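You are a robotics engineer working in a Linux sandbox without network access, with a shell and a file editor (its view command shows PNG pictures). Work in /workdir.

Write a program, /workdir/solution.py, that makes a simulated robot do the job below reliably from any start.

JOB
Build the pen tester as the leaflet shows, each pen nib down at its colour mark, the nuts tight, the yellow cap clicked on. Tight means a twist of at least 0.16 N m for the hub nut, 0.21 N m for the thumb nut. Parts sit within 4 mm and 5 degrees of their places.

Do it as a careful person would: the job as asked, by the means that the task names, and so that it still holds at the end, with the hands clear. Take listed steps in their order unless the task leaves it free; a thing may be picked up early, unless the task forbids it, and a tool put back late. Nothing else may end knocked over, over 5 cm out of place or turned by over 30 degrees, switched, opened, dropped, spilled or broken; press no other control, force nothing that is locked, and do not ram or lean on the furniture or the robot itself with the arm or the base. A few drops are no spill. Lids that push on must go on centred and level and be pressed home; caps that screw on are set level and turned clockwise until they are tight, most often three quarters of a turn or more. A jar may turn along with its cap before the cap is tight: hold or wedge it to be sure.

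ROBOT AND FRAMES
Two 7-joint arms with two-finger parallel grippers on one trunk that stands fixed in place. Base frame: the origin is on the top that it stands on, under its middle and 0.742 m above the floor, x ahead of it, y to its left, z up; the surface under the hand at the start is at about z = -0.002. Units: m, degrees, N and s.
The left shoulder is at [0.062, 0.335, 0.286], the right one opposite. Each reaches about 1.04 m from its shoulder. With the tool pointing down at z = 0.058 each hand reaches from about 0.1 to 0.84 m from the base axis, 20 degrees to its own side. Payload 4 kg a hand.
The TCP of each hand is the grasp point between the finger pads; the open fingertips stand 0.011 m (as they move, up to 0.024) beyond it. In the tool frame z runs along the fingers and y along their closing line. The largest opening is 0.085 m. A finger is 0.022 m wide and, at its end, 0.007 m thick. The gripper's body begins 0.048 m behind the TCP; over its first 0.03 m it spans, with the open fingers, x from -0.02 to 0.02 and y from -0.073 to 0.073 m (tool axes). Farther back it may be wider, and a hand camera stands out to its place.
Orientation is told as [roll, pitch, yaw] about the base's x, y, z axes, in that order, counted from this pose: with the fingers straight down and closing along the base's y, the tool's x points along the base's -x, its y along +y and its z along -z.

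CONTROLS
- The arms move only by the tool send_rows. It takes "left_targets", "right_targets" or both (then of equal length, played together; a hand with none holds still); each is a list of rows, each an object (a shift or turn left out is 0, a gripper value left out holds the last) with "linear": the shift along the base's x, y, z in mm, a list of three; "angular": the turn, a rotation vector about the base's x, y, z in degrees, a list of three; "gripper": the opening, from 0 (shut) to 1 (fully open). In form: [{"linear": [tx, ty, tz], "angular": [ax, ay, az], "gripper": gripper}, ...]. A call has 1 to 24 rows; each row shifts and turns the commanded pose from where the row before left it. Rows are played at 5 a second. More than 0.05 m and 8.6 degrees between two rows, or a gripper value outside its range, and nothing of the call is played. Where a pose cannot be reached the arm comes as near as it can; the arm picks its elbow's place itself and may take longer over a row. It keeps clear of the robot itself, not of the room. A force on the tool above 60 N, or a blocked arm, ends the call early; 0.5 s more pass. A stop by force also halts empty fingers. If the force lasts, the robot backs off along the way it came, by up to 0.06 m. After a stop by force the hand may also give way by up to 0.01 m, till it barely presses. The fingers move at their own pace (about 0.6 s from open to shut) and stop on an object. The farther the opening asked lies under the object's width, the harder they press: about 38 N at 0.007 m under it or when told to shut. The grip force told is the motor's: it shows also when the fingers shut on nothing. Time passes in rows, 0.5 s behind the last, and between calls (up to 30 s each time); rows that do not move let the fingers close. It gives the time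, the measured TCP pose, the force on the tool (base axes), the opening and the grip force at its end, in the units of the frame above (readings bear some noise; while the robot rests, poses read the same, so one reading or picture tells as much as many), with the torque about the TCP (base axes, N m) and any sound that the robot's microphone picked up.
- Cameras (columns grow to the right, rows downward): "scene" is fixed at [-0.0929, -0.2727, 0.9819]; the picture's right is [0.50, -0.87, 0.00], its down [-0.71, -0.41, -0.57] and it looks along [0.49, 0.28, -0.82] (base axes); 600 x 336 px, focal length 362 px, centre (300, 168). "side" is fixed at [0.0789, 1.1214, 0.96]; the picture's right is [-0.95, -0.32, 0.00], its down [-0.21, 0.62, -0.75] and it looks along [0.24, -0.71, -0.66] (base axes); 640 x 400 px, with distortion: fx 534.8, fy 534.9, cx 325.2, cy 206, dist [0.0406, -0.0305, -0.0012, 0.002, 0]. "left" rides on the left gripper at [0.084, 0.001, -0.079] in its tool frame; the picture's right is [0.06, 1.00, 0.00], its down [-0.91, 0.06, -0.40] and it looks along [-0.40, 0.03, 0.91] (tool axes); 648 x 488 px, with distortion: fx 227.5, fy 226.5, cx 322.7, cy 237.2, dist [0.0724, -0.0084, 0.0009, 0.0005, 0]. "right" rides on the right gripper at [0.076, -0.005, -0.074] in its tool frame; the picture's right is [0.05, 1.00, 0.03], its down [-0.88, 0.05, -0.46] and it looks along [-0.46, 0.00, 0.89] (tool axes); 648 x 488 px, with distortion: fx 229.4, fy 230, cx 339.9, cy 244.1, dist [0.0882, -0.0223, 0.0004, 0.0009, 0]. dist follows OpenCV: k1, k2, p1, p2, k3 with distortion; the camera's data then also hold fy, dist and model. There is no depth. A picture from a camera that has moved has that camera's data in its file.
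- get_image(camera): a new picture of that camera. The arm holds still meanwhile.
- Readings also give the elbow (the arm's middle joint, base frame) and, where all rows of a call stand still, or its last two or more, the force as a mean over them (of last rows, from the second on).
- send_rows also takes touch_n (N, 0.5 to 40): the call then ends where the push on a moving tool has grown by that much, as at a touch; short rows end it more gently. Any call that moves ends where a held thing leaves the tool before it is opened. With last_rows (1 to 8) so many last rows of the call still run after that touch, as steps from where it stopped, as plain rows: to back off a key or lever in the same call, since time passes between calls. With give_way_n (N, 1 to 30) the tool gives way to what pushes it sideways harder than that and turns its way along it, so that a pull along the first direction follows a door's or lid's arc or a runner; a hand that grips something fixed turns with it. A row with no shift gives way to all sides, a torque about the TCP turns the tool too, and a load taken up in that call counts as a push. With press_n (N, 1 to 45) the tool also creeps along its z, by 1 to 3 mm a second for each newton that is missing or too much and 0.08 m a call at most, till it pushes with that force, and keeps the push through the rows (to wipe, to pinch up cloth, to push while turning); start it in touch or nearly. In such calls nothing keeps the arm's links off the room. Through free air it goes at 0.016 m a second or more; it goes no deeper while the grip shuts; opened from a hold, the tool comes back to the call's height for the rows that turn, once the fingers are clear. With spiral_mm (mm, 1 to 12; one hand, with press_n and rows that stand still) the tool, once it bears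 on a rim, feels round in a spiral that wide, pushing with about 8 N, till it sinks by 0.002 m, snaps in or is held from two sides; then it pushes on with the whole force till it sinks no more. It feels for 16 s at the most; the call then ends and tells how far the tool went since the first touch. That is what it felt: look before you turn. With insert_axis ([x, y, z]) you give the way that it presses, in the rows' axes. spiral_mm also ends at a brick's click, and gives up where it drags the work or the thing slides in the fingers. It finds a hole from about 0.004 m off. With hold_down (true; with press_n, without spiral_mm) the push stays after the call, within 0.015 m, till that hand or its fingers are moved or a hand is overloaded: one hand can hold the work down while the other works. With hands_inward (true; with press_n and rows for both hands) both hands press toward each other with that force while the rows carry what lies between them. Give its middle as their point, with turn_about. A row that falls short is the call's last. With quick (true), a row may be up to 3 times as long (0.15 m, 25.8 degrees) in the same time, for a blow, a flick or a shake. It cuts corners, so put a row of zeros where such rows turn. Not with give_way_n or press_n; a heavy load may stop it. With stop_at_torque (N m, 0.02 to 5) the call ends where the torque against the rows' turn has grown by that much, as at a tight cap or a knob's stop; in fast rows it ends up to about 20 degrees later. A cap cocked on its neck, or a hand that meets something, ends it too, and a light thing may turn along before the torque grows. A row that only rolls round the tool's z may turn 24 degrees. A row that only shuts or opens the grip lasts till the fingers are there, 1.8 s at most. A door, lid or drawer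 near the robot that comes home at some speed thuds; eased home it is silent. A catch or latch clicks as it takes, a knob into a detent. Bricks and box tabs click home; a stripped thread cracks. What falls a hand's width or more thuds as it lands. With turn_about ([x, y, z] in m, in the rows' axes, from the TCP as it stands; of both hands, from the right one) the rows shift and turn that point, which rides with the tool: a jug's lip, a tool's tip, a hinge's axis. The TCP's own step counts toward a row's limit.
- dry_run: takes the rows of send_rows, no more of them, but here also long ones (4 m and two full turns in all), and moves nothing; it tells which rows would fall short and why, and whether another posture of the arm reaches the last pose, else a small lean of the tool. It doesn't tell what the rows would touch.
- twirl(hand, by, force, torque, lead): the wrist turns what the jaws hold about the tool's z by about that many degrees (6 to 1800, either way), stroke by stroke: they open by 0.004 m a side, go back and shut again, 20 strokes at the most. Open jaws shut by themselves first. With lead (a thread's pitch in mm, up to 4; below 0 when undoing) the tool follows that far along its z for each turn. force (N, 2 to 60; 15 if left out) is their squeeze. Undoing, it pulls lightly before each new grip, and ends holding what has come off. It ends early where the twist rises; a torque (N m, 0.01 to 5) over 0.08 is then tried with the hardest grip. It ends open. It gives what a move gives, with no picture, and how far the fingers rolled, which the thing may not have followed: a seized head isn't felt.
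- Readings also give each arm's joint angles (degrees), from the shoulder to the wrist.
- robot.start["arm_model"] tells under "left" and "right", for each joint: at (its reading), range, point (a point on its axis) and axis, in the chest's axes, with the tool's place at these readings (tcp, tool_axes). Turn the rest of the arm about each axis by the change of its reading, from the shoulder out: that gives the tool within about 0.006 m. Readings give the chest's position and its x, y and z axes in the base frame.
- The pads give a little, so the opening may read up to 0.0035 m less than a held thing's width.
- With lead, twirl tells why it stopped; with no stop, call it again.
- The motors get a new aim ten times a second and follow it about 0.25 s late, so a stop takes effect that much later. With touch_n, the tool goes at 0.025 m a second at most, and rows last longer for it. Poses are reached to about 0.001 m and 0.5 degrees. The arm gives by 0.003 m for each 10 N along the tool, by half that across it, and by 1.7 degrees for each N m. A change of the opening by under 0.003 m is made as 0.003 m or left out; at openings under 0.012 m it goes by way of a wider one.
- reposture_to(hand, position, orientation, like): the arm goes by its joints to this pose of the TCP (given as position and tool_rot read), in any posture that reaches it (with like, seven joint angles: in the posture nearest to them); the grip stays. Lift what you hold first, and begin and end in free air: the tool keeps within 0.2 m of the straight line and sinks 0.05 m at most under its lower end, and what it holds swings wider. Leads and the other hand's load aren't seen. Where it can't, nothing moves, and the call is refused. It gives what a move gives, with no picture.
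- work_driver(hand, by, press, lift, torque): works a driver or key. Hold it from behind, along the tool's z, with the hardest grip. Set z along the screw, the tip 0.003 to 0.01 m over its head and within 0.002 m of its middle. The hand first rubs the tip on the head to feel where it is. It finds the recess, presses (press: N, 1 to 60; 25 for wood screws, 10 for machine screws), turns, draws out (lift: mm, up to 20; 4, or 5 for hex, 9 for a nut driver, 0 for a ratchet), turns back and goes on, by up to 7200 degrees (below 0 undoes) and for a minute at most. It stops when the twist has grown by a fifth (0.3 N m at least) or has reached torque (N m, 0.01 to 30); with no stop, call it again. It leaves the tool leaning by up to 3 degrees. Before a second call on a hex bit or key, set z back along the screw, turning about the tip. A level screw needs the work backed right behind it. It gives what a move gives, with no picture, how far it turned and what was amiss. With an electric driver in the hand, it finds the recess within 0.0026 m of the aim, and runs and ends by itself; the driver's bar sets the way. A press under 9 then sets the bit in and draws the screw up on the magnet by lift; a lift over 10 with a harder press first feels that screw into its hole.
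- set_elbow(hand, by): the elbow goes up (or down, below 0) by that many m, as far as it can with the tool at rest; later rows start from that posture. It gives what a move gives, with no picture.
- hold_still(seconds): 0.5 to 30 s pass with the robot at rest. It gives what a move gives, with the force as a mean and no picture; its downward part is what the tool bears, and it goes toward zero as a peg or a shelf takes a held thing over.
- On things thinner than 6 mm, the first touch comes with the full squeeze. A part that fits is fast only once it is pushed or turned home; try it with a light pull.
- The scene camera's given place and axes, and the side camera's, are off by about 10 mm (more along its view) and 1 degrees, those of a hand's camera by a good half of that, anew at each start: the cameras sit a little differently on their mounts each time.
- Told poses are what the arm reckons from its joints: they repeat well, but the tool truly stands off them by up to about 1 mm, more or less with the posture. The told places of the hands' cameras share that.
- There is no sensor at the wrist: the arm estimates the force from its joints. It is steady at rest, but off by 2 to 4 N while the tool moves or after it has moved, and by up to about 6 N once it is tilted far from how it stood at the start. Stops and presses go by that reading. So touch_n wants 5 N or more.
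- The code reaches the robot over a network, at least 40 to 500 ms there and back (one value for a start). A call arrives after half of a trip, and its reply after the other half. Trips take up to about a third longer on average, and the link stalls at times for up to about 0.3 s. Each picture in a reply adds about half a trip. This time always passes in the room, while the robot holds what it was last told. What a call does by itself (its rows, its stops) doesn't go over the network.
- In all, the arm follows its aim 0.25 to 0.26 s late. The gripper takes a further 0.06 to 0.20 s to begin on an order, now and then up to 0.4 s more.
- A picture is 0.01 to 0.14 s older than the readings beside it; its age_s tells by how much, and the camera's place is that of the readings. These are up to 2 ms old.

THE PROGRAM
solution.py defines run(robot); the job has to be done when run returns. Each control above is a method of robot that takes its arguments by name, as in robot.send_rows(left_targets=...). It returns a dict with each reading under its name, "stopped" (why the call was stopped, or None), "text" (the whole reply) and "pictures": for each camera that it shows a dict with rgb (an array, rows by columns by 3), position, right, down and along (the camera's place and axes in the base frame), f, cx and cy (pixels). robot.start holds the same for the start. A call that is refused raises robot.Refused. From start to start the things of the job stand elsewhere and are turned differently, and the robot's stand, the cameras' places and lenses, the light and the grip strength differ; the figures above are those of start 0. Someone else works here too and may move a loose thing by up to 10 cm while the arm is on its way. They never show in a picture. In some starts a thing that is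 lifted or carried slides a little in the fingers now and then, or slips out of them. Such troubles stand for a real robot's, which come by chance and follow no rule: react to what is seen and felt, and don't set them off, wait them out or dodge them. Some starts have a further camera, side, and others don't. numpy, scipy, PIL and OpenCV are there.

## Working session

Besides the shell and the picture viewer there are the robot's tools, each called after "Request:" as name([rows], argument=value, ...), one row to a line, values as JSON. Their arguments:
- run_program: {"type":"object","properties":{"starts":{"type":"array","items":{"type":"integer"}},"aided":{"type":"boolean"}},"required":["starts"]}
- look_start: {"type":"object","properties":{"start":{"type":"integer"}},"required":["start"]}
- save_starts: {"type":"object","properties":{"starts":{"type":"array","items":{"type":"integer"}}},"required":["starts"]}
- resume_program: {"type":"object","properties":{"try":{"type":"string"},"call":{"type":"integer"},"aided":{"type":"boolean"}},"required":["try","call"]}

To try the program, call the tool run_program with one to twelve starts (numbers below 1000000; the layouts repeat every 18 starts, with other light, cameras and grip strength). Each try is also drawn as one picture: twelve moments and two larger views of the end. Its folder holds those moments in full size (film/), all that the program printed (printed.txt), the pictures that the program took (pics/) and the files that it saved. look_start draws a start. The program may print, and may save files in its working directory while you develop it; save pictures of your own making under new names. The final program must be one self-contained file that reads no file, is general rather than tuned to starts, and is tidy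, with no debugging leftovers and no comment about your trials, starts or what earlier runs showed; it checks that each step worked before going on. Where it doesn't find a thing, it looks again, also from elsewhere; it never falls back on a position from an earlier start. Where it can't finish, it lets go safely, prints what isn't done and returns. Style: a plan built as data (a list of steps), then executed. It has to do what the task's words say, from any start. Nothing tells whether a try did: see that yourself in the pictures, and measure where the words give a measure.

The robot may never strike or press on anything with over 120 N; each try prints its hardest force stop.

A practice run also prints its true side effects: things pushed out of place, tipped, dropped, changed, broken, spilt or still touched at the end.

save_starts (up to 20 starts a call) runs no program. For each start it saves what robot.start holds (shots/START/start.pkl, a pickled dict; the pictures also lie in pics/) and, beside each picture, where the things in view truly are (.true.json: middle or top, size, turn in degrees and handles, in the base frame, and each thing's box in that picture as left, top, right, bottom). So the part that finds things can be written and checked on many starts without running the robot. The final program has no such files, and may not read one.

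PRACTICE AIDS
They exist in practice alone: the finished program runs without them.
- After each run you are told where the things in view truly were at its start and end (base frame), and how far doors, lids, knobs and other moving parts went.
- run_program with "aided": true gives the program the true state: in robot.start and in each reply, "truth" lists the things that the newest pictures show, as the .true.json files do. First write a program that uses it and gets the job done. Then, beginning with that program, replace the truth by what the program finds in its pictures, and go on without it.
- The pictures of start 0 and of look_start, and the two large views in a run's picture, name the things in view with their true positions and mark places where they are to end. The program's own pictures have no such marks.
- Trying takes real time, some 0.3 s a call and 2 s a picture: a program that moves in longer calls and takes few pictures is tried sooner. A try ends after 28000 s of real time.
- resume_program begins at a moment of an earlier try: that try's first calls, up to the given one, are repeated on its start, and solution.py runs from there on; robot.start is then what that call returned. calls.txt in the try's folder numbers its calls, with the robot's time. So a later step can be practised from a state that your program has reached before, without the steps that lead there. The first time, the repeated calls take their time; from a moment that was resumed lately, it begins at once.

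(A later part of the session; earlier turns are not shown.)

```bash
cd /workdir && cat src/60_builder.py src/70_plan.py src/dev.py; for f in mk.sh ed.py sm.py cl.sh tq.py res.py lib.py; do echo "=== $f"; cat $f; done
```

```text
# ---------------------------------------------------------------------------
# The steps of the job
# ---------------------------------------------------------------------------

class Builder(Handler):
    """Each step ends with a check and raises Setback if it did not work."""

    def survey(self):
        """Find the bench, the base and all the parts."""
        views, close = self.look_round(np.array([0.29, 0.17, 0.51]) + 0.01 * self.variety(3)), []
        bench = self.bench = Bench(views)
        views += self.tour(bench.free_cells(), 0.33)
        for x, y, _ in sorted(PINS.values()):
            close.append(self.look_at(bench.at(x, y, 0.1), 0.17, earlier=close))
        calibrate(views + close)
        bench.measure_base(close)
        print('   base', bench.origin, bearing(bench.axes[:, 0]), bench.scale, bench.level, [arm.camera_fix for arm in self.arms])  # DEV
        bench.missing = [Part(step.part, bench.scale, bench.origin) for step in PLAN if step.action == "fit"]
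        find_parts(bench, views + close, False)
        if bench.missing:
            self.search(views, [(np.inf, 0.3), (np.inf, 0.24)])
        self.surveyed = True

    def search(self, views, rounds):
        """Look for the missing parts in rounds of (how far about their last places, from what distance)."""
        bench, self.surveyed = self.bench, False
        for reach, distance in rounds:
            tester = Grid(bench.origin, BASE_SIZE[:2] / 2, 0.03, bench.axes).cells(bench.origin[2] + 0.025)
            cells = np.concatenate([bench.free_cells(), tester.reshape(-1, 3)])
            away = np.min([np.linalg.norm((cells - part.top)[:, :2], axis=1) for part in bench.missing], 0)
            for _ in range(1 if reach == np.inf else 2):
                views += self.tour(cells[away < reach], distance, views)
            find_parts(bench, views, True)
            if not bench.missing:
                break
        self.surveyed = True

    def recover(self):
        """After a setback: empty the hands and find what has gone astray."""
        for arm in self.arms:
            if arm.held and arm.spans(arm.held.width):
                self.set_aside(arm)
            elif arm.held:
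                self.bench.missing.append(arm.to_room(arm.held))
                arm.let_go(arm.held.width)
        if self.bench and self.bench.missing:
            self.search([], [(0.1, 0.24), (0.25, 0.28), (np.inf, 0.33), (np.inf, 0.27)])

    def fit(self, name, place):
        """Bring a part to its place on the tester."""
        bench, mouth = self.bench, self.bench.mouth(place)
        seat = Part(name, bench.scale, [*mouth.top[:2], bench.origin[2]], bench.axes)
        seat = seat.moved((seat.shape.seat * bench.scale + seat.shape.proud) * UP)
        for _ in range(5):
            parts = sorted((part for part in bench.loose if part.name == name),
                           key=lambda part: bench.base().distance(part.middle))
            move = next(filter(None, (self.next_move(part, seat) for part in parts)), None)
            if not move:
                raise Setback(f"no hand can get at the {name}" if parts else f"the {name} was not found")
            print('   MOVE', move.arm.hand, move.start.hand_poses(move.grip)[move.first], round(move.start.lean), move.goal.hand_poses(move.grip)[move.last], round(move.goal.lean))  # DEV
            self.pick(move)
            placed = self.put(move.arm, move.goal, move.last, mouth if move.goal is seat else None)
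            if move.goal is seat:
                return self.check_seat(move.arm, placed, place)
            bench.loose.append(placed)
        raise Setback(f"the {name} did not get to its place")

    def check_seat(self, arm, seat, place):
        """Look from two sides whether the part that the hand has just left sits at its seat."""
        bench = self.bench
        bench.built[place, seat.kind] = seat
        views = [arm.picture(), self.peek(arm, arm.pose, seat)]
        seen = self.locate(seat, views, 0.0035, 0.004 + seat.shape.proud)
        if not seen or not -0.004 - seat.shape.proud < seen.top[2] - seat.top[2] < 0.0035:
            bench.missing.append(bench.built.pop((place, seat.kind)))
            raise Setback(f"the {seat.name} does not sit at its place")
        bench.built[place, seat.kind] = seen if seat.shape.proud else seen.moved((seat.top - seen.top) * UP)

    def over(self, part, wanted):
        """Bring a hand over a fitted part, with room to twist by up to `wanted` degrees.

        Returns the hand, the part as it is seen from there and the yaws that the hand can go through.
        """
        held, twists, options = part.by_sides(0), np.arange(-120.0, 121.0, 10.0), []
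        for arm in self.arms:
            yaws = bearing(part.top - SHOULDER[arm.hand]) + 180 + twists
            strain = self.strain(arm, part, pose_for(part.top, held.top, yaws), held.width)
            options += [(strain[a:b + 1].max() + 10 * max(1, wanted / (yaws[b] - yaws[a])) + 2 * (arm is not self.active)
                         + abs(wrap((yaws[a] + yaws[b]) / 2 - arm.pose[3])) / 200, arm, yaws[a:b + 1])
                        for a, b in itertools.combinations(range(len(yaws)), 2)]
        cost, arm, yaws = min(options, key=lambda option: option[0])
        if cost == np.inf:
            raise Setback(f"no hand can get at the {part.name}")
        self.use(arm)
        view = self.peek(arm, pose_for(part.top + APPROACH * UP, held.top, yaws.mean()), part, 2 * part.radius + PLAY)
        part = self.locate(part, [view], 0.003) or part
        self.travel(arm, [pose_for(part.top + APPROACH * UP, held.top, yaws.mean())])
        part = self.locate(part, [view, arm.picture()], 0.002, part.shape.proud) or part
        if not arm.line(pose_for(part.top, held.top, yaws.mean()), 0.005, touch_n=10):
            arm.line(shifted(arm.pose, 0.002 * UP))
        return arm, part, yaws

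    def check_home(self, arm, part, place):
        """Look whether a nut or the cap has gone all the way down."""
        home = part.moved((self.bench.at(0, 0, part.shape.seat) - part.top) * UP)
        seen = self.locate(home, [arm.picture(), self.peek(arm, arm.pose, home)], 0.002, part.shape.proud + 0.001)
        if seen and abs(seen.top[2] - home.top[2]) < 0.0025:
            self.bench.built[place, part.kind] = home
        else:
            raise Setback(f"the {part.name} is not all the way down")

    def click(self, name, place):
        """Press the cap onto its shaft till it snaps."""
        arm, cap, _ = self.over(self.bench.built[place, name], 10)
        arm.set_opening(0.0)
        for force in (15, 24):
            if "snap" not in arm.heard:
                arm.press(force)
        arm.let_go(2 * cap.radius)
        self.check_home(arm, cap, place)

    def tighten(self, name, place):
        """Run a nut down its thread stroke by stroke, then twist it till it resists well over the asked torque."""
        arm, nut, yaws = self.over(self.bench.built[place, name], 240)
        width, yaw = 2 * nut.radius, yaws.mean()
        lowest = arm.pose[2] + self.bench.at(0, 0, nut.shape.seat)[2] - nut.top[2]

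        def twist(to, sink=False, **options):
            nonlocal yaw
            z = max(lowest, arm.pose[2] + THREAD_PITCH * (to - yaw) / 360 * sink)
            poses = np.linspace([*arm.pose[:3], yaw, 0], [*nut.top[:2], z, to, 0], math.ceil(abs(to - yaw) / 10 - 0.01) + 1)
            done = arm.play(poses[1:], **options)
            yaw = (yaw + to) / 2 + wrap(arm.pose[3] - (yaw + to) / 2)
            return done

        def resists():
            high = 0
            while high < 2 and yaw > max(yaws[0], yaws[-1] - 45):
                twist(yaw - 3)
                high += arm.read("moment")[2] > TIGHT_TORQUE
            return high == 2

        tight = stalled = False
        for _ in range(math.ceil(12 * 360 / np.ptp(yaws))):
            twist(yaws[-1])
            arm.set_opening(0.0 if stalled else width - 0.0045)
            if not arm.spans(width) or (tight := stalled and resists()):
                break
            stalled = not twist(yaws[0], True, stop_at_torque=0.25) or arm.pose[2] < lowest + 0.0002
            arm.set_opening(width + 0.008)
        arm.let_go(width)
        if not tight:
            raise Setback(f"the {name} did not get tight")
        self.check_home(arm, nut, place)

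    def read_marks(self):
        """Read from the side of the bridge which hole is marked for which pen."""
        bench, bridge = self.bench, self.bench.built["spindle", "bridge"]
        holes = [Part("hole", bench.scale, bridge.top + x * bench.scale * bridge.axes[:, 0]) for x, _ in BRIDGE_HOLES[1:4]]
        front = -bridge.radius * bridge.axes[:, 1] - bridge.height / 2 * UP
        patch = np.array(list(itertools.product(np.linspace(-0.006, 0.006, 5), [0], (-0.002, 0, 0.002)))) @ bridge.axes.T
        side = UP - 1.3 * bridge.axes[:, 1] + 0.1 * self.variety(3)
        view = self.look_at(bridge.top + front, 0.17, side)
        shares = np.array([[(colour_is(view.tones(hole.top + front + patch), colour)
                             & view.shows(hole.top + front + patch)).mean() for hole in holes] for colour in PEN_COLOURS])
        order = max(itertools.permutations(range(3)), key=lambda order: shares[range(3), order].sum())
        print('   marks', shares.round(2).tolist(), [view.tones(hole.top + front + patch).mean(0).round(2) for hole in holes])  # DEV
        if (shares[range(3), order] > 0.25).sum() < 2:
            raise Setback("the colour marks could not be read")
        bench.places.update({f"{colour} mark": holes[n] for colour, n in zip(PEN_COLOURS, order)})

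    def withdraw(self):
        """Take both hands away from the work."""
        for arm in self.arms:
            if arm.held:
                self.recover()
        if self.active:
            self.use(self.other(self.active))

    def carry_out(self, step):
        """Try a step till its check passes. False if it never does."""
        for self.tries in range(8):
            try:
                print('=====', step, 'try', self.tries, 'call', REC.n)  # DEV
                checkpoint(self, step)  # DEV
                if self.tries:
                    self.recover()
                getattr(self, step.action)(*filter(None, step[1:]))
                return True
            except Setback as setback:
                print(f"{describe(step)}: {setback}")
                tell(f"#{REC.n} {describe(step)}: {setback}")  # DEV
        return False
# ---------------------------------------------------------------------------
# The plan, in the leaflet's order
# ---------------------------------------------------------------------------

Step = namedtuple("Step", "action part place", defaults=(None, None))
STUDS = ("left stud", "right stud")
PLAN = [
    Step("survey"),
    Step("fit", "bearing", "spindle"),
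    Step("fit", "wheel", "shaft"),
    Step("fit", "plate", "spindle"),
    Step("fit", "cap", "shaft"),
    Step("click", "cap", "shaft"),
    Step("fit", "hub nut", "spindle"),
    Step("tighten", "hub nut", "spindle"),
    *(Step("fit", "pillar", stud) for stud in STUDS),
    Step("fit", "bridge", "spindle"),
    *(Step(action, "thumb nut", stud) for stud in STUDS for action in ("fit", "tighten")),
    Step("read_marks"),
    *(Step("fit", "bush", f"{colour} mark") for colour in PEN_COLOURS),
    *(Step("fit", f"{colour} pen", f"{colour} mark") for colour in PEN_COLOURS),
    *(Step("fit", "weight", f"{colour} mark") for colour in PEN_COLOURS),
    Step("withdraw"),
]


def describe(step):
    return " ".join(filter(None, (step.action.replace("_", " "), step.part, step.place and f"at the {step.place}")))


def run(robot):
    builder = Builder(robot)
    builder, first = restore(builder)  # DEV
    for number, step in enumerate(PLAN):
        if number < first: continue  # DEV
        if not builder.carry_out(step):
            builder.carry_out(PLAN[-1])
            print("Not done: " + "; ".join(map(describe, PLAN[number:-1] or [step])))
            return
    print("The pen tester is built.")
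    tell("BUILT")  # DEV


# ----- development harness (not part of the final program) -----
import pickle, time, traceback, zlib, base64, builtins, os, io, sys
np.set_printoptions(suppress=True, precision=4, linewidth=220)
_LOG=[]; NOTES=[]; CKPT={}
def print(*a,**k):
    if not _LOG: _LOG.append(open('log.txt','w'))
    builtins.print(*a,file=_LOG[0],flush=True)
def tell(s): builtins.print(s[:110])
class _P(pickle.Pickler):
    def persistent_id(s,o):
        if isinstance(o,Recorder): return 'robot'
        if isinstance(o,type) and globals().get(o.__name__) is o and o.__name__!='Rotation': return o.__name__
class _U(pickle.Unpickler):
    def persistent_load(s,n): return REC if n=='robot' else globals()[n]
def dumps(o):
    f=io.BytesIO(); _P(f,4).dump(o); return f.getvalue()
def checkpoint(b,step):
    if b.bench: CKPT[REC.n]=dumps((b,PLAN.index(step)))
    if globals().get('STOP_AT')==PLAN.index(step): raise KeyError('stop')
def restore(b):
    if 'STATE' not in globals(): return b,0
    b,k=_U(io.BytesIO(zlib.decompress(base64.b64decode(STATE)))).load()
    for a in b.arms: a.reply=REC.start
    if b.tries: b.recover()
    return b,k
_NAME={'drive wheel':'wheel','thrust bearing':'bearing','test plate':'plate','pillar':'pillar','pen bridge':'bridge','guide bush':'bush','test pen':'pen','pen weight':'weight','shaft cap':'cap'}
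def true_slide(arm):
    p=arm.to_room(arm.held); T=[t for t in REC.truth or [] if _NAME.get(t['name'])==p.kind and np.linalg.norm(t['centre']-p.middle)<0.03]
    return ('TRUE',((T[0]['centre']-p.middle)@arm.axes*1000).round(1).tolist(),T[0]['tilt']) if T else ''
class Recorder:
    def __init__(s, robot):
        s.robot=robot; s.start=robot.start; s.Refused=robot.Refused; s.log=[('start',{},robot.start)]; s.truth=robot.start.get('truth'); s.n=0; s.t=0
    def __getattr__(s,name):
        if name.startswith('__'): raise AttributeError(name)
        def f(**k):
            s.n+=1
            try: r=getattr(s.robot,name)(**k)
            except s.Refused as e:
                s.log.append((name,k,str(e))); print(f'  #{s.n} {name} REFUSED {e}'); raise
            s.log.append((name,k,r))
            if name=='get_image':
                s.truth=r.get('truth'); print(f'  #{s.n} pic {k["camera"]}')
                s.log[-1]=(name,k,{**r,'pictures':{c:{**p,'rgb':None} for c,p in r['pictures'].items()}})
            elif name=='dry_run': print(f'  #{s.n} dry {r["text"][:200]}')
            else:
                h=k.get('hand') or ('left' if 'left_targets' in k else 'right'); s.t=r['t']
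                rows=k.get(h+'_targets',[])
                d=np.sum([x.get('linear',[0,0,0]) for x in rows],0) if rows else ''
                o={a:b for a,b in k.items() if not a.endswith('targets') and a not in('hand','like','position','orientation','insert_axis')}
                g=[round(float(x['gripper'])*85,1) for x in rows if 'gripper' in x][:1]
                extra=[l.replace('; the commanded pose is now the measured one','') for l in r['text'].split('\n') if not l.startswith(('t:','left','right','chest'))]
                print(f"  #{s.n} t{r['t']} {h[0]} {name if name!='send_rows' else len(rows)} {np.round(d,1) if rows else ''} {g or ''} {o or ''} -> {r[h+'_position']} {r[h+'_tool_rot']} F{r[h+'_wrist_force']} M{r[h+'_moment'][2]} w{r[h+'_grip_width']} g{r[h+'_finger_force']} q{np.round(r[h+'_joint angles']).astype(int).tolist()} {extra or ''}")
            return r
        return f
_run=run
def run(robot):
    global REC
    REC=Recorder(robot); t=time.time(); c=time.process_time()
    try: _run(REC)
    except Exception: print(traceback.format_exc()); builtins.print(traceback.format_exc()[-300:])
    finally:
        pickle.dump(REC.log,open('log.pkl','wb')); pickle.dump(CKPT,open('ckpt.pkl','wb')); open('notes.pkl','wb').write(dumps(NOTES))
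        builtins.print('real',round(time.time()-t),'cpu',round(time.process_time()-c))
=== mk.sh
#!/bin/bash
cd /workdir; cat src/[0-9]*.py "$@" src/dev.py > solution.py; python3 -m py_compile solution.py; rm -rf __pycache__
=== ed.py
def sub(f,a,b):
    import glob
    f=glob.glob(f'/workdir/src/{f}*')[0] if '/' not in f else f
    s=open(f).read(); assert s.count(a)==1,(f,a,s.count(a)); open(f,'w').write(s.replace(a,b))
def redef(f,name,new):
    """replace a whole def (function or method) by name"""
    import glob,re
    f=glob.glob(f'/workdir/src/{f}*')[0]; L=open(f).read().split('\n')
    i=[k for k,l in enumerate(L) if re.match(rf'\s*def {name}\(',l)]; assert len(i)==1,(name,i); i=i[0]
    ind=len(L[i])-len(L[i].lstrip()); j=i+1
    while j<len(L) and (not L[j].strip() or len(L[j])-len(L[j].lstrip())>ind): j+=1
    while not L[j-1].strip(): j-=1
    if not new: j+=1+(ind==0)
    open(f,'w').write('\n'.join(L[:i]+(new.strip('\n').split('\n') if new else [])+L[j:]))
=== sm.py
"""condensed log"""
import sys,re
for d in sys.argv[1:]:
    d,*pat=d.split(':')
    out=['## '+d]
    for l in open(f'runs/{d}/log.txt'):
        l=l.rstrip()
        if l.startswith('====='):
            m=re.findall(r"'([^']*)'",l); t=l.split(') ')[1].split(); out.append(' '.join(m[:2]).replace('fit ','')+(f' T{t[1]}' if t[1]!='0' else '')+f' @{t[3]}:')
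        elif l.startswith('  #'):
            if 'spiral' in l: out[-1]+=' SPIRAL'+('' if 'sank' in l else '!')
            if 'heard' in l: out[-1]+=' '+re.search(r"heard: ([^']*)",l)[1].upper()
            if 'blocked' in l or 'passed' in l or 'REFUSED' in l: out[-1]+=' STOP'+l.split()[0]
        elif l.startswith(('   cand','   MOVE','   base')): pass
        else:
            l=re.sub(r'\s+',' ',l).replace('[ ','[').replace(' ]',']').replace('move total ','c').replace("'TRUE', ",'').replace(', ',' ')
            l=re.sub(r'locate [a-z ]*','L',l).replace('grip ','G').replace('short ','s')
            out[-1]+=' '+l.strip()
    print('\n'.join(o for i,o in enumerate(out) if not i or not pat or re.search(pat[0],o)))
=== cl.sh
#!/bin/bash
# cl.sh run from to : compact calls
awk -v a=$2 -v b=$3 '/^  #/{n=substr($1,2)+0} n>=a&&n<=b' runs/$1/log.txt | grep -v " pic " | sed -E "s/ +/ /g; s/, / /g; s/stopped in row/STOP/; s/\((left|right) hand\): //; s/ t[0-9.]+ / /; s/\[0\.? 0\.? 0\.?\] //" | cut -c1-${4:-230}
=== tq.py
import sys,re
for d in sys.argv[1:]:
    on=False; out=[]
    for l in open(f'runs/{d}/log.txt'):
        if l.startswith('====='):
            on='tighten' in l
            if on: out.append(d+' '+re.findall(r"'([^']*)'",l)[1]+':')
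        m=re.match(r'  #\d+ t\S+ \w (\d+) (.*)-> .* M(\S+) w(\S+) g(\S+)',l)
        if on and m and float(m[5])>2:
            if '[0 0 0]' in m[2]: out[-1]+=f' |g{float(m[5]):.0f}'
            elif 'torque' in m[2]: r=re.search(r'row (\d+)',l); out[-1]+=' S'+(r[1]+'!' if r else '')
            else: out[-1]+=f' {float(m[3])*100:.0f}'
    for o in out: print(re.sub(r'( \|g\d+ S(?= ))+',lambda m:f' {m[0].count("S")}x{m[0].split()[0]}',o)[:700])
=== res.py
"""res.py RUN CALL : build solution.py that resumes from that checkpoint"""
import sys,pickle,zlib,base64,os
ck=pickle.load(open(f'runs/{sys.argv[1]}/ckpt.pkl','rb'))
open('/tmp/state.py','w').write(f"STATE={base64.b64encode(zlib.compress(ck[int(sys.argv[2])]))!r}\n"+''.join(a+'\n' for a in sys.argv[3:]))
os.system('./mk.sh /tmp/state.py')
=== lib.py
import glob,pickle,sys,time,types
for _f in sorted(glob.glob('/workdir/src/[0-9]*.py')): exec(compile(open(_f).read(),_f,'exec'))
np.set_printoptions(suppress=True,precision=4,linewidth=200)
from mont import mont
def plane(v,o,a,b,ra,rb,res,grid=0.01):
    A=np.arange(ra[0],ra[1],res);B=np.arange(rb[1],rb[0],-res)
    P=np.array(o)+A[None,:,None]*np.array(a)+B[:,None,None]*np.array(b)
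    uv=v.project(P).astype(np.float32)
    im=cv2.remap(v.rgb[:,:,::-1].copy(),uv[...,0],uv[...,1],cv2.INTER_CUBIC)
    im=(255*(im/255.)**0.7).astype(np.uint8); o=im.copy()
    for g in np.arange(np.ceil(ra[0]/grid),ra[1]/grid):
        x=int(round((g*grid-ra[0])/res)); cv2.line(o,(x,0),(x,9999),(0,255,255))
        if g%2==0: cv2.putText(im,str(int(round(g*grid*1000))),(x-8,10),0,0.35,(0,0,255))
    for g in np.arange(np.ceil(rb[0]/grid),rb[1]/grid):
        x=int(round((rb[1]-g*grid)/res)); cv2.line(o,(0,x),(9999,x),(0,255,255)); cv2.putText(im,str(int(round(g*grid*1000))),(0,x+3),0,0.35,(0,0,255))
    return cv2.addWeighted(im,0.85,o,0.15,0)
def elev(v,xy,ra,rb,res,grid=0.01):
    d=np.array([xy[0],xy[1],0])-v.eye; d[2]=0; d=unit(d)
    return plane(v,[xy[0],xy[1],0],np.cross(d,[0,0,1]),[0,0,1],ra,rb,res,grid)
def crop(v,P,half=40,z=4,pts=None):
    c=v.project(np.array(P,float)); M=np.array([[z,0,half*z-c[0]*z],[0,z,half*z-c[1]*z]])
    im=cv2.warpAffine(v.rgb[:,:,::-1].copy(),M,(int(2*half*z),)*2,flags=cv2.INTER_CUBIC)
    if pts is not None:
        for u,s in zip((v.project(pts)-c+half)*z,v.shows(pts)): cv2.circle(im,(int(round(u[0])),int(round(u[1]))),0,(0,255,0) if s else (0,0,255),1)
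    return im
def load4():
    log=pickle.load(open('/workdir/runs/004_start3/log.pkl','rb')); y=pickle.load(open('/workdir/exp/fix4.pkl','rb'))
    tt={h:np.zeros(3,np.float32) for h in SIDE}; fix={'left':y[:6],'right':y[6:12]}
    V=[View(l[2],types.SimpleNamespace(hand=l[0],camera_fix=fix[l[0]],table_tone=tt[l[0]],position=l[3],axes=Rotation.from_euler('xyz',l[4],degrees=True).as_matrix()@TOOL_DOWN,opening=0.085)) for l in log]
    for v,d in zip(V,y[14:].reshape(-1,3)): v.told_eye+=d
    return V
def loadlog(d,upto=None):
    log=pickle.load(open(f'/workdir/runs/{d}/log.pkl','rb'))
    arms={h:Arm(types.SimpleNamespace(start=log[0][2]),h) for h in SIDE}; V=[]
    for i,(n,k,r) in enumerate(log[:upto]):
        if n=='get_image':
            if k['camera'] in SIDE: V.append(View(r['pictures'][k['camera']],arms[k['camera']])); V[-1].n=i; V[-1].truth=r.get('truth')
        elif isinstance(r,dict) and 'left_position' in r:
            for a in arms.values(): a.reply=r
    return V
TRUE={0:(.274,-.002),1:(.281,-.003),2:(.308,-.002),3:(.308,-.004),4:(.279,-.003),5:(.296,0.),6:(.274,-.004),7:(.298,-.001),8:(.292,-.005),9:(.3,-.003),10:(.268,-.003),11:(.305,-.005),12:(.27,-.002),13:(.272,-.006),14:(.271,-.003),15:(.266,-.004),16:(.281,-.007),17:(.304,-.009)}
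def things(V):
    T={}
    for v in V:
        for t in v.truth or []: T[(t['name'],tuple(np.round(t['centre'],2)))]=t
    return list(T.values())
def scene(s,run='012'):
    import os
    f=f'/workdir/cache/{run}_{s}.pkl'; V=loadlog(f'{run}_start{s}')
    if not os.path.exists(f):
        B=Bench(V[:14]); calibrate(V); B.measure_base(V[-4:])
        pickle.dump((B,{v.hand:(v.fix,v.table_tone) for v in V}),open(f,'wb'))
    B,c=pickle.load(open(f,'rb'))
    for v in V: v.fix[:],v.table_tone[:]=c[v.hand]
    return V,B
NAME={'drive wheel':'wheel','thrust bearing':'bearing','test plate':'plate','pillar':'pillar','pen bridge':'bridge','guide bush':'bush','test pen':'pen','pen weight':'weight','shaft cap':'cap'}
import io,os
REC=types.SimpleNamespace(n=0,truth=None); NOTES=[]
class _U(pickle.Unpickler):
    def persistent_load(s,n): return REC if n=='robot' else globals()[n]
def loads(b): return _U(io.BytesIO(b)).load()
class Run:
    def __init__(s,d):
        s.d=d=f'/workdir/runs/{d}'; s.log=pickle.load(open(d+'/log.pkl','rb')); s.ck=pickle.load(open(d+'/ckpt.pkl','rb')); s.notes=loads(open(d+'/notes.pkl','rb').read())
        ns=[i for i,l in enumerate(s.log) if l[0]=='get_image']
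        fs=sorted((f for f in os.listdir(d+'/pics') if f.endswith('png')),key=lambda f:int(f.split('_')[0]))
        fs=fs[len(s.log[0][2].get('pictures') or []):]
        if len(fs)!=len(ns): print('PICS',len(fs),len(ns))
        s.files=dict(zip(ns,fs)); s.ns=ns
        s.arms={a.hand:a for a in s.state(1e9).arms} if s.ck else {h:Arm(types.SimpleNamespace(start=s.log[0][2]),h) for h in SIDE}
    def state(s,n): return loads(s.ck[max([k for k in s.ck if k<=n] or [min(s.ck)])])[0]
    def view(s,n):
        _,k,r=s.log[n]; a=s.arms[k['camera']]
        a.reply=next(l[2] for l in s.log[n::-1] if isinstance(l[2],dict) and 'left_position' in l[2])
        v=View({**r['pictures'][a.hand],'rgb':cv2.imread(f'{s.d}/pics/{s.files[n]}')[...,::-1].copy()},a); v.n=n; v.truth=r.get('truth'); return v
    def views(s,a,b): return [s.view(n) for n in s.ns if a<=n<=b]
def label(im,t): cv2.putText(im,str(t),(3,12),0,0.42,(0,255,255)); return im
```

```bash
cd /workdir && ls runs | tail -12; python3 sm.py 014_start33 | cut -c1-420 | head -70
```

```text
012_start18
012_start20
012_start27
012_start33
012_start34
012_start35
013_start18
013_start3
013_start35
014_start3
014_start33
014_start34
## 014_start33
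survey @0:
bearing @85: c41.1 L[0.1 -0.3 -0.] 0.41 L[-0.9 0.8 -0.] 0.82 L[0.3 -1.1 0.] 0.43 G[-1.9 0. 1.6] -1.1 ([-1.1 -0.3 -0.6] 0) G[-0.5 0. 0.9] -0.4 ([-0.0 0.0 -0.5] 0) s-0.4 L[-1. -0.9 -1.7] 0.65
wheel @108: c29.8 L[-0.8 -0.3 -0.] 0.84 L[-0.4 0.2 0.] 0.87 L[-0.5 0.3 -0.] 0.55 G[-0.1 0. 0.1] -0.1 ([1.0 -0.4 -0.6] 0) G[-0.4 -0. -0.1] -0.2 ([0.8 -0.5 -0.1] 0) s31.0 SPIRAL s-0.2 L[0.1 0.2 1.2] 0.79
plate @133: c32.3 L[1.2 0.5 -0.] 0.65 L[-0.3 -0.8 -0.] 0.58 L[0.4 -0.8 -0.] 0.18 G[0.1 0. -0.3] 0.1 ([-0.8 -0.4 -0.1] 0) G[0.1 0. -0.4] 0.3 ([0.0 0.0 -0.4] 0) s-0.3 L[0.1 -0.6 -0.7] 0.68
cap @157: c44.7 L[-0.6 -0.9 -0.] 0.5 L[0. 0.1 -0.] 0.53 L[0.1 -0.6 -0.] 0.37 G[-4.6 0. 0.2] 1.0 ([0.7 0.1 -0.5] 0) G[-4.8 0. 0.3] 1.0 ([-0.3 0.5 -0.5] 0) s0.4 L[-0.5 0.5 -4.4] 0.48
click cap @180: L[-0.4 0.3 0.] 0.58 L[0.1 -0. 0.4] 0.58 L[-1. -0.7 0.5] 0.48
hub nut @193: c31.7 L[0.1 -0.4 0.] 0.55 L[-0.1 -0.1 -0.] 0.59 L[-0.2 0.6 0.] 0.29 G[-0.1 -0. -0.4] 0.8 G[-1. -0. 0.9] 0.2 s-0.1 L[0.7 -0.7 -0.4] 0.65
tighten hub nut @215: L[-1. 0.1 0.] 0.71 L[-0.2 -0.1 0.4] 0.67 tighten hub nut at the spindle: the hub nut did not get tight
tighten hub nut T1 @447: L[-1. -0.1 -0.] 0.63 L[-0.3 0. -5.1] 0.68 tighten hub nut at the spindle: the hub nut did not get tight
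tighten hub nut T2 @781: L[-1.1 0. -0.] 0.65 L[-0.3 0.1 -5.2] 0.7 tighten hub nut at the spindle: the hub nut did not get tight
tighten hub nut T3 @1100: L[-1.2 0.5 -0.] 0.62 L[-0.4 0. -6.8] 0.68 L[0.3 -1.3 -0.7] 0.66
pillar @1294: c35.2 L[1.6 0.2 -0.] 0.71 L[-0.5 0.4 0.] 0.46 L[-0.6 -1. -0.] 0.5 G[1. -0. -1.] 0.8 ([-0.2 -0.6 -0.7] 1) G[1.3 -0. -1.2] 1.0 ([-0.5 0.3 -0.4] 0) s-0.2 L[0.6 0.3 -0.6] 0.63
pillar @1316: c41.7 L[0.3 -1.1 0.] 0.48 L[-0.6 0.4 -0.] 0.84 THUD, THUD fit pillar at the right stud: the pillar slipped out of the fingers
pillar T1 @1325: c90.9 L[-0.1 -0.7 -0.] 0.51 L[-0. 0.2 0.] 0.42 G[-0.5 0. 0.9] 0.8 ([-0.1 0.2 0.2] 90) s-0.1 c55.0 L[1.1 -1.1 -0.] 0.48 L[0.7 0. -0.] 0.39 L[0. -0.7 0.] 0.41 G[-0.4 -0. 1.4] 0.4 ([0.3 -0.5 0.3] 30) G[-0.8 0. 1.7] 0.4 ([-0.5 0.3 0.2] 0) s0.3 L[0.1 0.3 -0.2] 0.5
bridge @1377: c45.5 L[-0.2 0.9 -0.] 0.55 L[-0.1 0.3 0.] 0.5 L[-0. 0. -0.] -0.0 G[0.8 0. 6.3] -0.0 ([0.5 0.5 5.3] 10) G[1. 0. 6.6] 0.4 ([1.1 -0.5 5.7] 0) s14.1 SPIRAL s4.6 L[-0.2 -0.1 -0.6] 0.46
thumb nut @1397: c27.8 L[-0.9 -0.1 0.] 0.53 L[0.6 -0.2 -0.] 0.43 L[-1.3 -1.4 0.] 0.59 G[-0.2 -0. 0.9] -0.4 G[-0.3 0. 0.8] -0.4 s-0.8 L[-0.2 -0.1 -0.4] 0.52
tighten thumb nut @1416: L[1.4 0.3 0.] 0.56 L[-0. -0. 0.5] 0.47 L[-0.2 1.2 0.5] 0.46
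thumb nut @1635: c30.5 L[0. -0.4 0.] 0.52 L[-0.6 0.1 -0.] 0.55 L[0.5 -0.1 0.] 0.49 G[-0.4 -0. 0.3] -0.0 G[-0.9 0. 0.3] -0.3 s4.4 SPIRAL s-0.8 L[0.5 -0.2 -0.5] 0.46
tighten thumb nut @1656: L[-0.5 -0.3 0.] 0.46 L[0.1 0. 0.9] 0.44 L[0.5 1.4 0.5] 0.46
read_marks @1770: marks [[0.0 0.0 1.0] [0.0 1.0 0.0] [1.0 0.0 0.0]] [array([-0.84 1.01 0.52] dtype=float32) array([-0.64 -0.25 -1.13] dtype=float32) array([-0.85 -0.83 -0.24] dtype=float32)]
bush @1773: c29.3 L[0.4 0.7 0.] 0.66 L[0.5 -0.2 0.] 0.5 L[1.2 0.9 0.] 0.5 G[0. 0. -0.3] 0.3 ([-0.5 0.4 -0.5] 0) G[0. 0. -0.5] 0.4 ([-1.2 -0.1 -0.2] 0) s-0.6 L[-0.4 -0. -0.4] 0.65
bush @1791: c35.9 L[-0.9 -0.4 0.] 0.64 L[0. 0. 0.] 0.0 fit bush at the blue mark: the bush is no longer where it was
bush T1 @1797: c38.1 L[-0.6 -0.5 0.] 0.57 L[0.3 -0.4 0.] 0.68 L[-0.2 -1.2 -0.] 0.5 G[0.2 0. -0.6] 0.8 ([0.1 0.1 -0.4] 1) G[0.2 -0. -0.6] 0.7 ([0.1 -0.2 -0.4] 1) s-0.7 L[-0.4 0. -1.] 0.61
bush @1825: c26.8 L[-0.6 -0.8 0.] 0.64 L[0.2 0.1 0.] 0.63 L[0.1 0.4 -0.] 0.47 G[0. -0. -0.1] 0.3 ([-0.4 -0.1 -0.5] 0) G[0.1 -0. -0.5] 1.1 ([-0.6 0.3 -0.6] 0) s20.7 SPIRAL s-0.3 L[-0.7 -1.1 -0.1] 0.63
green pen @1844: c30.7 L[0.2 -1.2 -0.] 0.43 L[0.3 0.4 -0.] 0.31 L[-0.9 -0.5 0.] 0.7 G[-1.3 0. -6.] 1.2 ([-1.4 -0.0 -1.1] 1) G[-1.6 -0. -2.1] 0.5 ([-1.4 0.2 -0.7] 1) s-1.8 L[-0.5 -1. -2.2] 0.52
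blue pen @1862: c29.6 L[-0.6 -1.7 -0.] 0.52 L[0.7 -1.6 -0.] 0.31 L[-0.3 0.8 0.] 0.69 G[4.5 0. -6.] -3.0 ([-2.0 0.1 -1.3] 1) G[3.2 0. -4.] -2.6 ([-1.8 -0.0 -1.0] 1) s-1.5 L[-0.8 0.4 -4.8] 0.46 fit blue pen at the blue mark: the blue pen does not sit at its place
blue pen T1 @1880: fit blue pen at the blue mark: the blue pen was not found
blue pen T2 @2065: fit blue pen at the blue mark: the blue pen was not found
blue pen T3 @2259: fit blue pen at the blue mark: the blue pen was not found
blue pen T4 @2441: fit blue pen at the blue mark: the blue pen was not found
blue pen T5 @2623: fit blue pen at the blue mark: the blue pen was not found
blue pen T6 @2932: fit blue pen at the blue mark: the blue pen was not found
blue pen T7 @3247: STOP#3489 fit blue pen at the blue mark: the blue pen was not found
withdraw @3557: withdraw: the arm was stopped on its way (None)
withdraw T1 @3558: withdraw: the arm was stopped on its way (None)
withdraw T2 @3865: STOP#3903 STOP#3927 STOP#4103 withdraw: the arm was stopped on its way (None)
withdraw T3 @4172: STOP#4210 STOP#4234 STOP#4410 STOP#4446 withdraw: the arm was stopped on its way (None)
withdraw T4 @4479: STOP#4517 STOP#4541 STOP#4746 STOP#4753 withdraw: the arm was stopped on its way (None)
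withdraw T5 @4786: STOP#4824 STOP#4848 STOP#5053 STOP#5060 withdraw: the arm was stopped on its way (None)
withdraw T6 @5093: STOP#5131 STOP#5155 STOP#5360 STOP#5367 withdraw: the arm was stopped on its way (None)
withdraw T7 @5400: STOP#5438 STOP#5462 STOP#5667 STOP#5695 withdraw: the arm was stopped on its way (None) Not done: fit blue pen at the blue mark; fit red pen at the red mark; fit weight at the green mark; fit weight at the blue mark; fit weight at the red mark
```

```bash
cd /workdir && python3 sm.py 014_start34 | cut -c1-260 | head -30; python3 sm.py 014_start3 | cut -c1-300 | head -22
```

```text
## 014_start34
survey @0:
bearing @136: c32.4 L[0.9 -1.2 -0.] 0.57 L[-0.1 -0.1 -0.] 0.8 L[0.7 -0.5 0.] 0.45 G[-0.4 -0. -0.2] -0.5 ([-0.5 0.5 0.2] 0) G[0.4 -0. -0.3] -0.3 ([0.0 -0.0 0.4] 0) s-0.1 L[-0.3 0.7 -1.7] 0.57
wheel @155: c36.7 L[-0. -0.5 -0.] 0.84 L[0.1 0.1 0.] 0.85 L[0.3 1.4 -0.] 0.48 G[0.2 -0. 0.] 0.0 ([1.8 -0.0 -0.0] 0) G[-0.6 0. -0.] -0.0 ([1.2 0.2 -0.3] 0) s33.4 SPIRAL s-0.2 L[-0.4 -0.7 0.3] 0.76
plate @176: c27.9 L[0.8 -0.6 -0.] 0.6 L[-0.1 -0.1 -0.] 0.57 L[0.3 1. -0.] 0.4 G[0.4 0. -0.1] 0.0 ([0.9 1.1 0.4] 0) G[-0.4 -0. 0.8] 0.1 ([0.0 0.9 1.4] 0) s14.5 SPIRAL s-0.2 L[-0.7 -0.7 -0.3] 0.65
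cap @197: c35.5 L[1. -0. -0.] 0.6 L[-0.1 -0.2 -0.] 0.59 L[-0.2 1. 0.] 0.59 G[-0.2 0. -0.1] 0.0 ([1.2 0.2 0.1] 0) G[-1.2 0. 1.1] -0.0 ([1.2 -0.0 -0.0] 0) s-1.8 L[1.1 -1. -3.3] 0.44
click cap @216: L[-0.2 0.3 0.] 0.63 L[-0.2 0.1 -1.6] 0.51 L[-0.2 0.8 1.1] 0.45
hub nut @232: c28.8 fit hub nut at the spindle: the arm was stopped on its way (None)
hub nut T1 @236: c27.2 fit hub nut at the spindle: the arm was stopped on its way (None)
hub nut T2 @237: c27.9 fit hub nut at the spindle: the arm was stopped on its way (None)
hub nut T3 @238: c29.2 fit hub nut at the spindle: the arm was stopped on its way (None)
hub nut T4 @239: c28.7 fit hub nut at the spindle: the arm was stopped on its way (None)
hub nut T5 @240: c28.9 fit hub nut at the spindle: the arm was stopped on its way (None)
hub nut T6 @241: c28.7 fit hub nut at the spindle: the arm was stopped on its way (None)
hub nut T7 @242: c28.8 fit hub nut at the spindle: the arm was stopped on its way (None)
withdraw @243: Not done: fit hub nut at the spindle; tighten hub nut at the spindle; fit pillar at the left stud; fit pillar at the right stud; fit bridge at the spindle; fit thumb nut at the left stud; tighten thumb nut at the left stud; fit thumb nut at the 
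## 014_start3
survey @0:
bearing @95: c31.1 L[-0.3 -0.5 -0.] 0.56 L[-0.3 0.3 -0.] 0.8 fit bearing at the spindle: the bearing slipped out of the fingers
bearing T1 @109: c29.5 L[-0.4 -0.7 -0.] 0.55 L[-0.3 0.3 -0.] 0.8 L[-0.4 -0.9 -0.] 0.44 G[-0. 0. 0.5] -1.5 ([-0.6 1.0 -0.6] 0) G[-0.1 0. -0.1] -1.5 ([0.1 0.3 -0.6] 0) s-0.2 L[0.2 0.3 -0.7] 0.58
wheel @145: c27.5 L[-0.9 -0. -0.] 0.84 L[-0.1 0.1 -0.] 0.86 L[-1.3 0.4 0.] 0.37 G[-0.2 -0. 0.2] -0.1 ([0.7 0.5 -0.4] 0) G[-0. 0. 0.5] -0.1 ([0.7 0.5 -1.0] 0) s-0.0 L[0.3 0.1 -0.1] 0.79
plate @163: c35.8 L[-0. -0.6 -0.] 0.72 L[-0.5 -0.4 -0.] 0.6 L[-1. -0.4 0.] 0.22 G[0.3 -0. 2.6] -0.2 ([0.2 0.3 2.1] 0) G[-0.1 0. 2.2] 0.0 ([-0.2 -0.0 2.0] 0) s2.4 SPIRAL s2.1 L[0.1 -0.6 -0.6] 0.65
cap @185: c28.7 L[-0.2 1.1 -0.] 0.54 L[-0.1 -0.3 -0.] 0.49 L[-0.6 1.3 -0.] 0.46 G[0.4 -0. -0.5] 0.8 ([0.3 0.3 -1.4] 0) G[-0.8 0. 0.] 0.4 ([-0.4 0.3 -1.4] 0) s0.5 L[-0.9 0.5 -3.4] 0.51
click cap @209: L[0.1 -0.2 0.] 0.59 L[0.1 0.1 0.1] 0.49 SNAP L[0.5 -0.5 1.1] 0.39
hub nut @222: c26.8 L[0.5 -0.3 0.] 0.54 L[-0.2 0.7 0.] 0.49 L[-0.2 -0.2 -0.] 0.36 G[-0.6 0. -0.7] 3.9 G[-0.3 0. -0.8] 4.0 s0.2 L[0. 0.3 0.9] 0.57
tighten hub nut @240: L[0. -0.9 0.] 0.63 L[0. 0.1 -0.5] 0.57 L[-0.4 0.9 0.3] 0.59
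pillar @289: c36.4 L[-0.6 0.5 -0.] 0.69 L[0.2 -0.2 -0.] 0.51 fit pillar at the left stud: the pillar slipped out of the fingers
pillar T1 @303: c35.3 L[-0.4 -0.1 -0.] 0.76 L[-0. 0.1 -0.] 0.78 L[0.3 -1.2 -0.] 0.32 G[-0.5 -0. 0.5] -0.0 ([0.6 -0.5 -0.5] 1) G[-0.4 0. 0.3] 0.2 ([0.6 -0.3 -0.8] 0) s-0.4 L[-0. -0.1 0.1] 0.54
pillar @340: c32.7 L[-0.4 -0.4 -0.] 0.5 L[-0.2 0.2 -0.] 0.82 L[-1.2 0.3 -0.] 0.42 G[0.8 -0. -0.4] -0.0 ([-0.0 -0.2 -1.0] 0) G[0.6 0. -0.2] 0.1 ([-0.4 0.5 -0.8] 0) s-0.7 L[-0.1 0.2 0.5] 0.6
bridge @359: c29.1 L[-0.1 -0.2 -0.] 0.64 L[-0.3 0.7 0.] 0.6 L[-0.6 0.4 0.] 0.58 G[-0.3 -0. 7.3] -0.5 ([-1.3 -0.2 7.2] 0) G[-0.2 -0. 6.4] -0.4 ([-0.4 0.4 5.9] 0) s6.1 SPIRAL! s5.7 fit bridge at the spindle: the bridge did not go down to its place
bridge T1 @374: fit bridge at the spindle: the bridge slipped out of the fingers
bridge T2 @376: fit bridge at the spindle: the bridge was not found
bridge T3 @582: fit bridge at the spindle: the bridge was not found
bridge T4 @810: fit bridge at the spindle: the bridge was not found
bridge T5 @1026: STOP#1150 fit bridge at the spindle: the bridge was not found
bridge T6 @1245: fit bridge at the spindle: the bridge was not found
bridge T7 @1449: fit bridge at the spindle: the bridge was not found
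withdraw @1687: Not done: fit bridge at the spindle; fit thumb nut at the left stud; tighten thumb nut at the left stud; fit thumb nut at the right stud; tighten thumb nut at the right stud; read marks; fit bush at the green mark; fit bush at the blue mark; fit bush at the red mark; fit green pen at
```

```bash
cd /workdir && ./cl.sh 014_start34 205 237 200; echo; ./cl.sh 014_start3 359 377 260
```

```text
 #206 l 2 [ 0. 0. 12.] -> [-0.0201 -0.1102 0.0358] [0.0 -10.2 134.9] F[-0.1 -2.1 0.1] M0.0 w0.0175 g22.7 q[94 44 -2 99 -9 44 -43] 
 #207 l 21 [181.9 320. 99.4] -> [0.1613 0.2099 0.1353] [0.1 -10.1 133.4] F[-0.4 -1.9 1.9] M0.12 w0.0175 g23.1 q[57 6 10 142 -2 43 0] 
 locate shaft [-0.2 1. 0. ] 0.59
 grip [-0.2 0. -0.1] 0.0 ('TRUE' [1.2 0.2 0.1] 0)
 #209 l 4 [ 54.5 -57.3 -30. ] -> [0.2151 0.1528 0.1062] [0.1 -10.1 133.4] F[1.0 -0.9 1.4] M0.0 w0.0175 g22.7 q[58 19 12 132 -6 40 6] 
 grip [-1.2 0. 1.1] -0.0 ('TRUE' [1.2 -0.0 -0.0] 0)
 #211 l 6 [ 0. 0. -16.7] {'touch_n': 8} -> [0.2157 0.1524 0.0893] [0.0 -10.0 133.4] F[0.8 -1.0 0.7] M0.04 w0.0175 g22.5 q[57 21 12 133 -7 36 7] 
 short -1.8
 #212 l 1 [27.6] -> [0.2154 0.1527 0.0893] [0.0 -10.0 133.4] F[-0.3 -0.4 0.8] M0.07 w0.0276 g0.0 q[57 21 12 133 -7 36 7] 
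 #213 l 5 [ 4.9 -5.2 39.4] -> [0.2203 0.1466 0.1277] [0.0 -10.0 133.4] F[-0.3 0.3 1.6] M-0.01 w0.0276 g0.0 q[58 16 12 129 -5 45 4] 
 #215 l 4 [-68.5 72.9 30. ] -> [0.1521 0.2199 0.1586] [0.0 -9.8 133.4] F[0.1 -1.8 0.4] M0.26 w0.0276 g0.1 q[60 -1 11 141 0 49 -2] 
 locate cap [ 1.1 -1. -3.3] 0.44
===== Step(action='click' part='cap' place='shaft') try 0 call 216
 #217 l 23 [-27.5 351.5 211.5] -> [0.1251 0.5714 0.3696] [0.0 0.0 -101.7] F[0.8 -1.3 0.6] M0.02 w0.0276 g0.1 q[12 -27 54 104 21 92 -38] 
 #218 r 24 [276.1 355.3 -48.8] [31.6] -> [0.2933 -0.2201 0.3211] [0.3 2.1 121.0] F[-0.2 -1.5 0.5] M0.07 w0.0312 g0.0 q[-117 7 -145 109 6 77 -88] 
 #219 r 15 [ -36.8 216.7 -118.2] -> [0.2554 -0.0042 0.2031] [0.2 0.9 -151.7] F[-1.2 -0.6 1.4] M-0.11 w0.0312 g0.0 q[-99 -18 -148 108 -11 56 -16] 
 #220 r 18 [ 31.9 127.8 -71.7] [31.6] -> [0.2872 0.1239 0.1316] [0.1 0.4 -22.7] F[1.0 -0.9 0.5] M0.11 w0.0312 g0.1 q[-102 -39 -151 88 -22 58 114] 
 locate cap [-0.2 0.3 0. ] 0.63
 #222 r 5 [-74. 31.1 -5. ] -> [0.2134 0.1543 0.1264] [0.1 0.3 -22.8] F[1.2 -0.4 -0.1] M0.02 w0.0312 g0.1 q[-92 -40 -150 88 -23 58 106] 
 locate cap [-0.2 0.1 -1.6] 0.51
 #224 r 9 [ -0.2 0.1 -41.6] {'touch_n': 10} -> [0.213 0.1546 0.085] [0.1 0.4 -22.8] F[-0.4 -0.2 0.7] M0.01 w0.0312 g0.0 q[-94 -43 -152 91 -24 52 108] 
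 #225 r 1 [0.0] -> [0.2129 0.1545 0.0849] [0.1 0.4 -22.8] F[-0.5 -0.2 1.0] M0.01 w0.0175 g23.2 q[-94 -43 -152 91 -24 52 108] 
 #226 r 5 {'press_n': 15} -> [0.2128 0.1551 0.0847] [0.2 0.5 -22.8] F[-2.5 -5.0 15.7] M0.01 w0.0175 g23.3 q[-94 -43 -152 91 -25 52 108] 
 #227 r 5 {'press_n': 24} -> [0.2134 0.1549 0.0772] [0.1 0.4 -22.9] F[-2.2 -5.8 21.1] M0.01 w0.0175 g22.6 q[-94 -44 -152 91 -25 51 108] 
 #228 r 1 [27.6] -> [0.2131 0.1545 0.0771] [0.1 0.4 -22.8] F[0.3 0.4 1.4] M0.0 w0.0276 g0.1 q[-94 -44 -152 91 -25 51 108] 
 #229 r 4 [ 0.3 -0.1 40. ] -> [0.2136 0.1549 0.107] [0.1 0.4 -22.8] F[-0.1 -0.6 -1.3] M-0.02 w0.0276 g0.1 q[-93 -42 -151 90 -24 55 107] 
 #231 r 4 [ 73.7 -31. 30. ] -> [0.2875 0.1231 0.137] [-0.3 0.5 -22.8] F[-0.7 0.5 -0.8] M0.23 w0.0276 g0.0 q[-102 -39 -150 87 -22 60 115] 
 locate cap [-0.2 0.8 1.1] 0.45
===== Step(action='fit' part='hub nut' place='spindle') try 0 call 232
 move total 28.8
 MOVE left [ 0.2525 -0.2153 0.0206 0. 0. ] 0 [ 0.3213 0.1624 0.0966 -1.7733 0. ] 0
 #233 r 24 [ -58.2 -516.2 241.7] -> [0.2295 -0.392 0.3784] [-0.3 -12.0 -75.9] F[0.7 0.3 0.8] M0.1 w0.0276 g0.0 q[-119 28 -148 110 26 98 75] 
 #234 r 16 [-207.3 -154.4 -8.7] -> [0.0222 -0.547 0.3689] [-0.6 -0.1 173.5] F[0.3 1.2 -0.1] M-0.08 w0.0276 g0.1 q[-166 45 -132 105 32 107 28] 
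 #235 l 24 [ 368.5 -228.3 0. ] [44.9] -> [0.4929 0.3435 0.37] [-0.1 0.1 123.2] F[0.3 -0.6 1.1] M0.19 w0.0449 g0.1 q[131 -36 92 77 37 98 26] 
 #236 l 24 [-180.7 -558.5 -101.5] -> [0.506 0.0801 0.3703] [-0.2 0.1 66.2] F[-1.1 -0.7 -0.1] M0.09 w0.0449 g0.1 q[176 -46 95 60 48 107 54] 
fit hub nut at the spindle: the arm was stopped on its way (None)
===== Step(action='fit' part='hub nut' place='spindle') try 1 call 236
 move total 27.2
 MOVE left [ 0.2525 -0.2153 0.0206 0. 0. ] 0 [ 0.3213 0.1624 0.0966 -1.7733 0. ] 0
 #237 l 22 [-193.5 -295.4 -304.7] [44.9] -> [0.5059 0.0805 0.3709] [-0.3 0.3 66.2] F[-0.5 0.4 0.7] M0.09 w0.0449 g0.1 q[175 -49 89 60 53 110 52] 
fit hub nut at the spindle: the arm was stopped on its way (None)
===== Step(action='fit' part='hub nut' place='spindle') try 2 call 237
 move total 27.9
 MOVE left [ 0.2525 -0.2153 0.0206 45. 0. ] 0 [ 0.3213 0.1624 0.0966 73.2267 0. ] 0

 locate pillar [-0.1 0.2 0.5] 0.6
===== Step(action='fit' part='bridge' place='spindle') try 0 call 359
 move total 29.1
 MOVE left [ 0.1688 0.0086 0.02 85.7849 0. ] 0 [ 0.3276 0.2555 0.139 87.8899 0. ] 0
 #360 l 7 [ -94.1 -111.1 6.8] [61.6] -> [0.1732 0.0678 0.1596] [0.1 0.0 85.6] F[1.8 0.1 -0.3] M0.11 w0.0624 g0.0 q[54 11 -14 127 4 43 24] 
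 locate bridge [-0.1 -0.2 -0. ] 0.64
 #362 l 6 [ -4.6 -60. -100. ] -> [0.1684 0.008 0.0594] [0.1 0.1 85.8] F[1.4 -0.9 0.6] M0.05 w0.0624 g0.1 q[64 30 -9 125 10 26 14] 
 locate bridge [-0.3 0.7 0. ] 0.6
 #364 l 8 [ 0. 0. -40.] {'touch_n': 10} -> [0.1685 0.0082 0.0189] [0.1 0.1 85.8] F[1.8 -1.0 1.1] M0.21 w0.0624 g0.1 q[66 36 -6 127 11 18 12] 
 #365 l 1 [0.0] -> [0.1682 0.0083 0.0192] [0.2 0.1 85.8] F[1.8 -1.4 1.1] M0.28 w0.0472 g43.3 q[66 36 -6 127 11 18 12] 
 #367 l 2 [ 0. 0. 12.] -> [0.1681 0.008 0.032] [0.2 0.1 85.8] F[0.7 -0.5 -5.6] M-0.02 w0.0472 g42.8 q[66 34 -7 126 11 20 12] 
 #368 l 19 [230.3 284.4 150.6] -> [0.3987 0.2926 0.1821] [-0.1 0.0 88.0] F[2.7 -0.9 -4.9] M0.02 w0.0472 g43.0 q[12 14 7 117 -2 50 88] 
 locate hub nut [-0.6 0.4 0. ] 0.58
 grip [-0.3 -0. 7.3] -0.5 ('TRUE' [-1.3 -0.2 7.2] 0)
 #370 l 5 [-72. -37. -5.] -> [0.3263 0.2555 0.1768] [-0.1 0.1 88.0] F[2.0 -1.5 -3.9] M-0.03 w0.0472 g42.6 q[18 7 2 127 0 46 77] 
 grip [-0.2 -0. 6.4] -0.4 ('TRUE' [-0.4 0.4 5.9] 0)
 #372 l 12 [ 0. 0. -41.4] {'touch_n': 8} -> [0.327 0.2549 0.1443] [0.0 0.1 87.8] F[2.0 -1.9 -3.9] M-0.11 w0.0472 g42.4 q[17 11 2 130 -1 39 78] ["STOP 12 the force on the tool changed by as much as was asked; the commanded pose now lies on the row's line as far
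 short 6.1
 #373 l 5 {'press_n': 10 'spiral_mm': 4} -> [0.3277 0.2535 0.1438] [1.8 -4.8 88.2] F[3.3 -3.3 1.9] M-0.88 w0.0475 g42.8 q[22 13 2 128 5 43 68] ['the left tool went since the first touch: [0.0006 -0.0015 -0.0005]']
 short 5.7
 #374 l 3 [ 0. 0. 33.7] -> [0.327 0.2562 0.1738] [-0.1 -4.8 89.5] F[3.4 1.6 -8.2] M-0.42 w0.0479 g43.0 q[22 8 2 126 6 47 66] 
fit bridge at the spindle: the bridge did not go down to its place
===== Step(action='fit' part='bridge' place='spindle') try 1 call 374
 #375 l 2 [ 0. 0. 12.] -> [0.3263 0.2571 0.1811] [0.3 -4.9 88.8] F[7.8 2.8 -19.9] M-1.03 w0.0479 g42.7 q[22 7 2 125 6 49 67] 
 #376 l 21 [ 140. -379.3 -150.1] -> [0.3539 0.2279 0.2163] [0.2 -4.8 93.3] F[-0.7 0.4 0.7] M0.14 w0.0175 g3.0 q[24 9 1 116 5 58 61] ['STOP 3 the held thing left the tool']
fit bridge at the spindle: the bridge slipped out of the fingers
===== Step(action='fit' part='bridge' place='spindle') try 2 call 376
 #377 l 1 [57.6] -> [0.3539 0.2275 0.2162] [0.2 -4.8 93.3] F[-0.2 -0.8 -0.5] M0.09 w0.0584 g0.0 q[24 9 1 116 5 58 61] 
```

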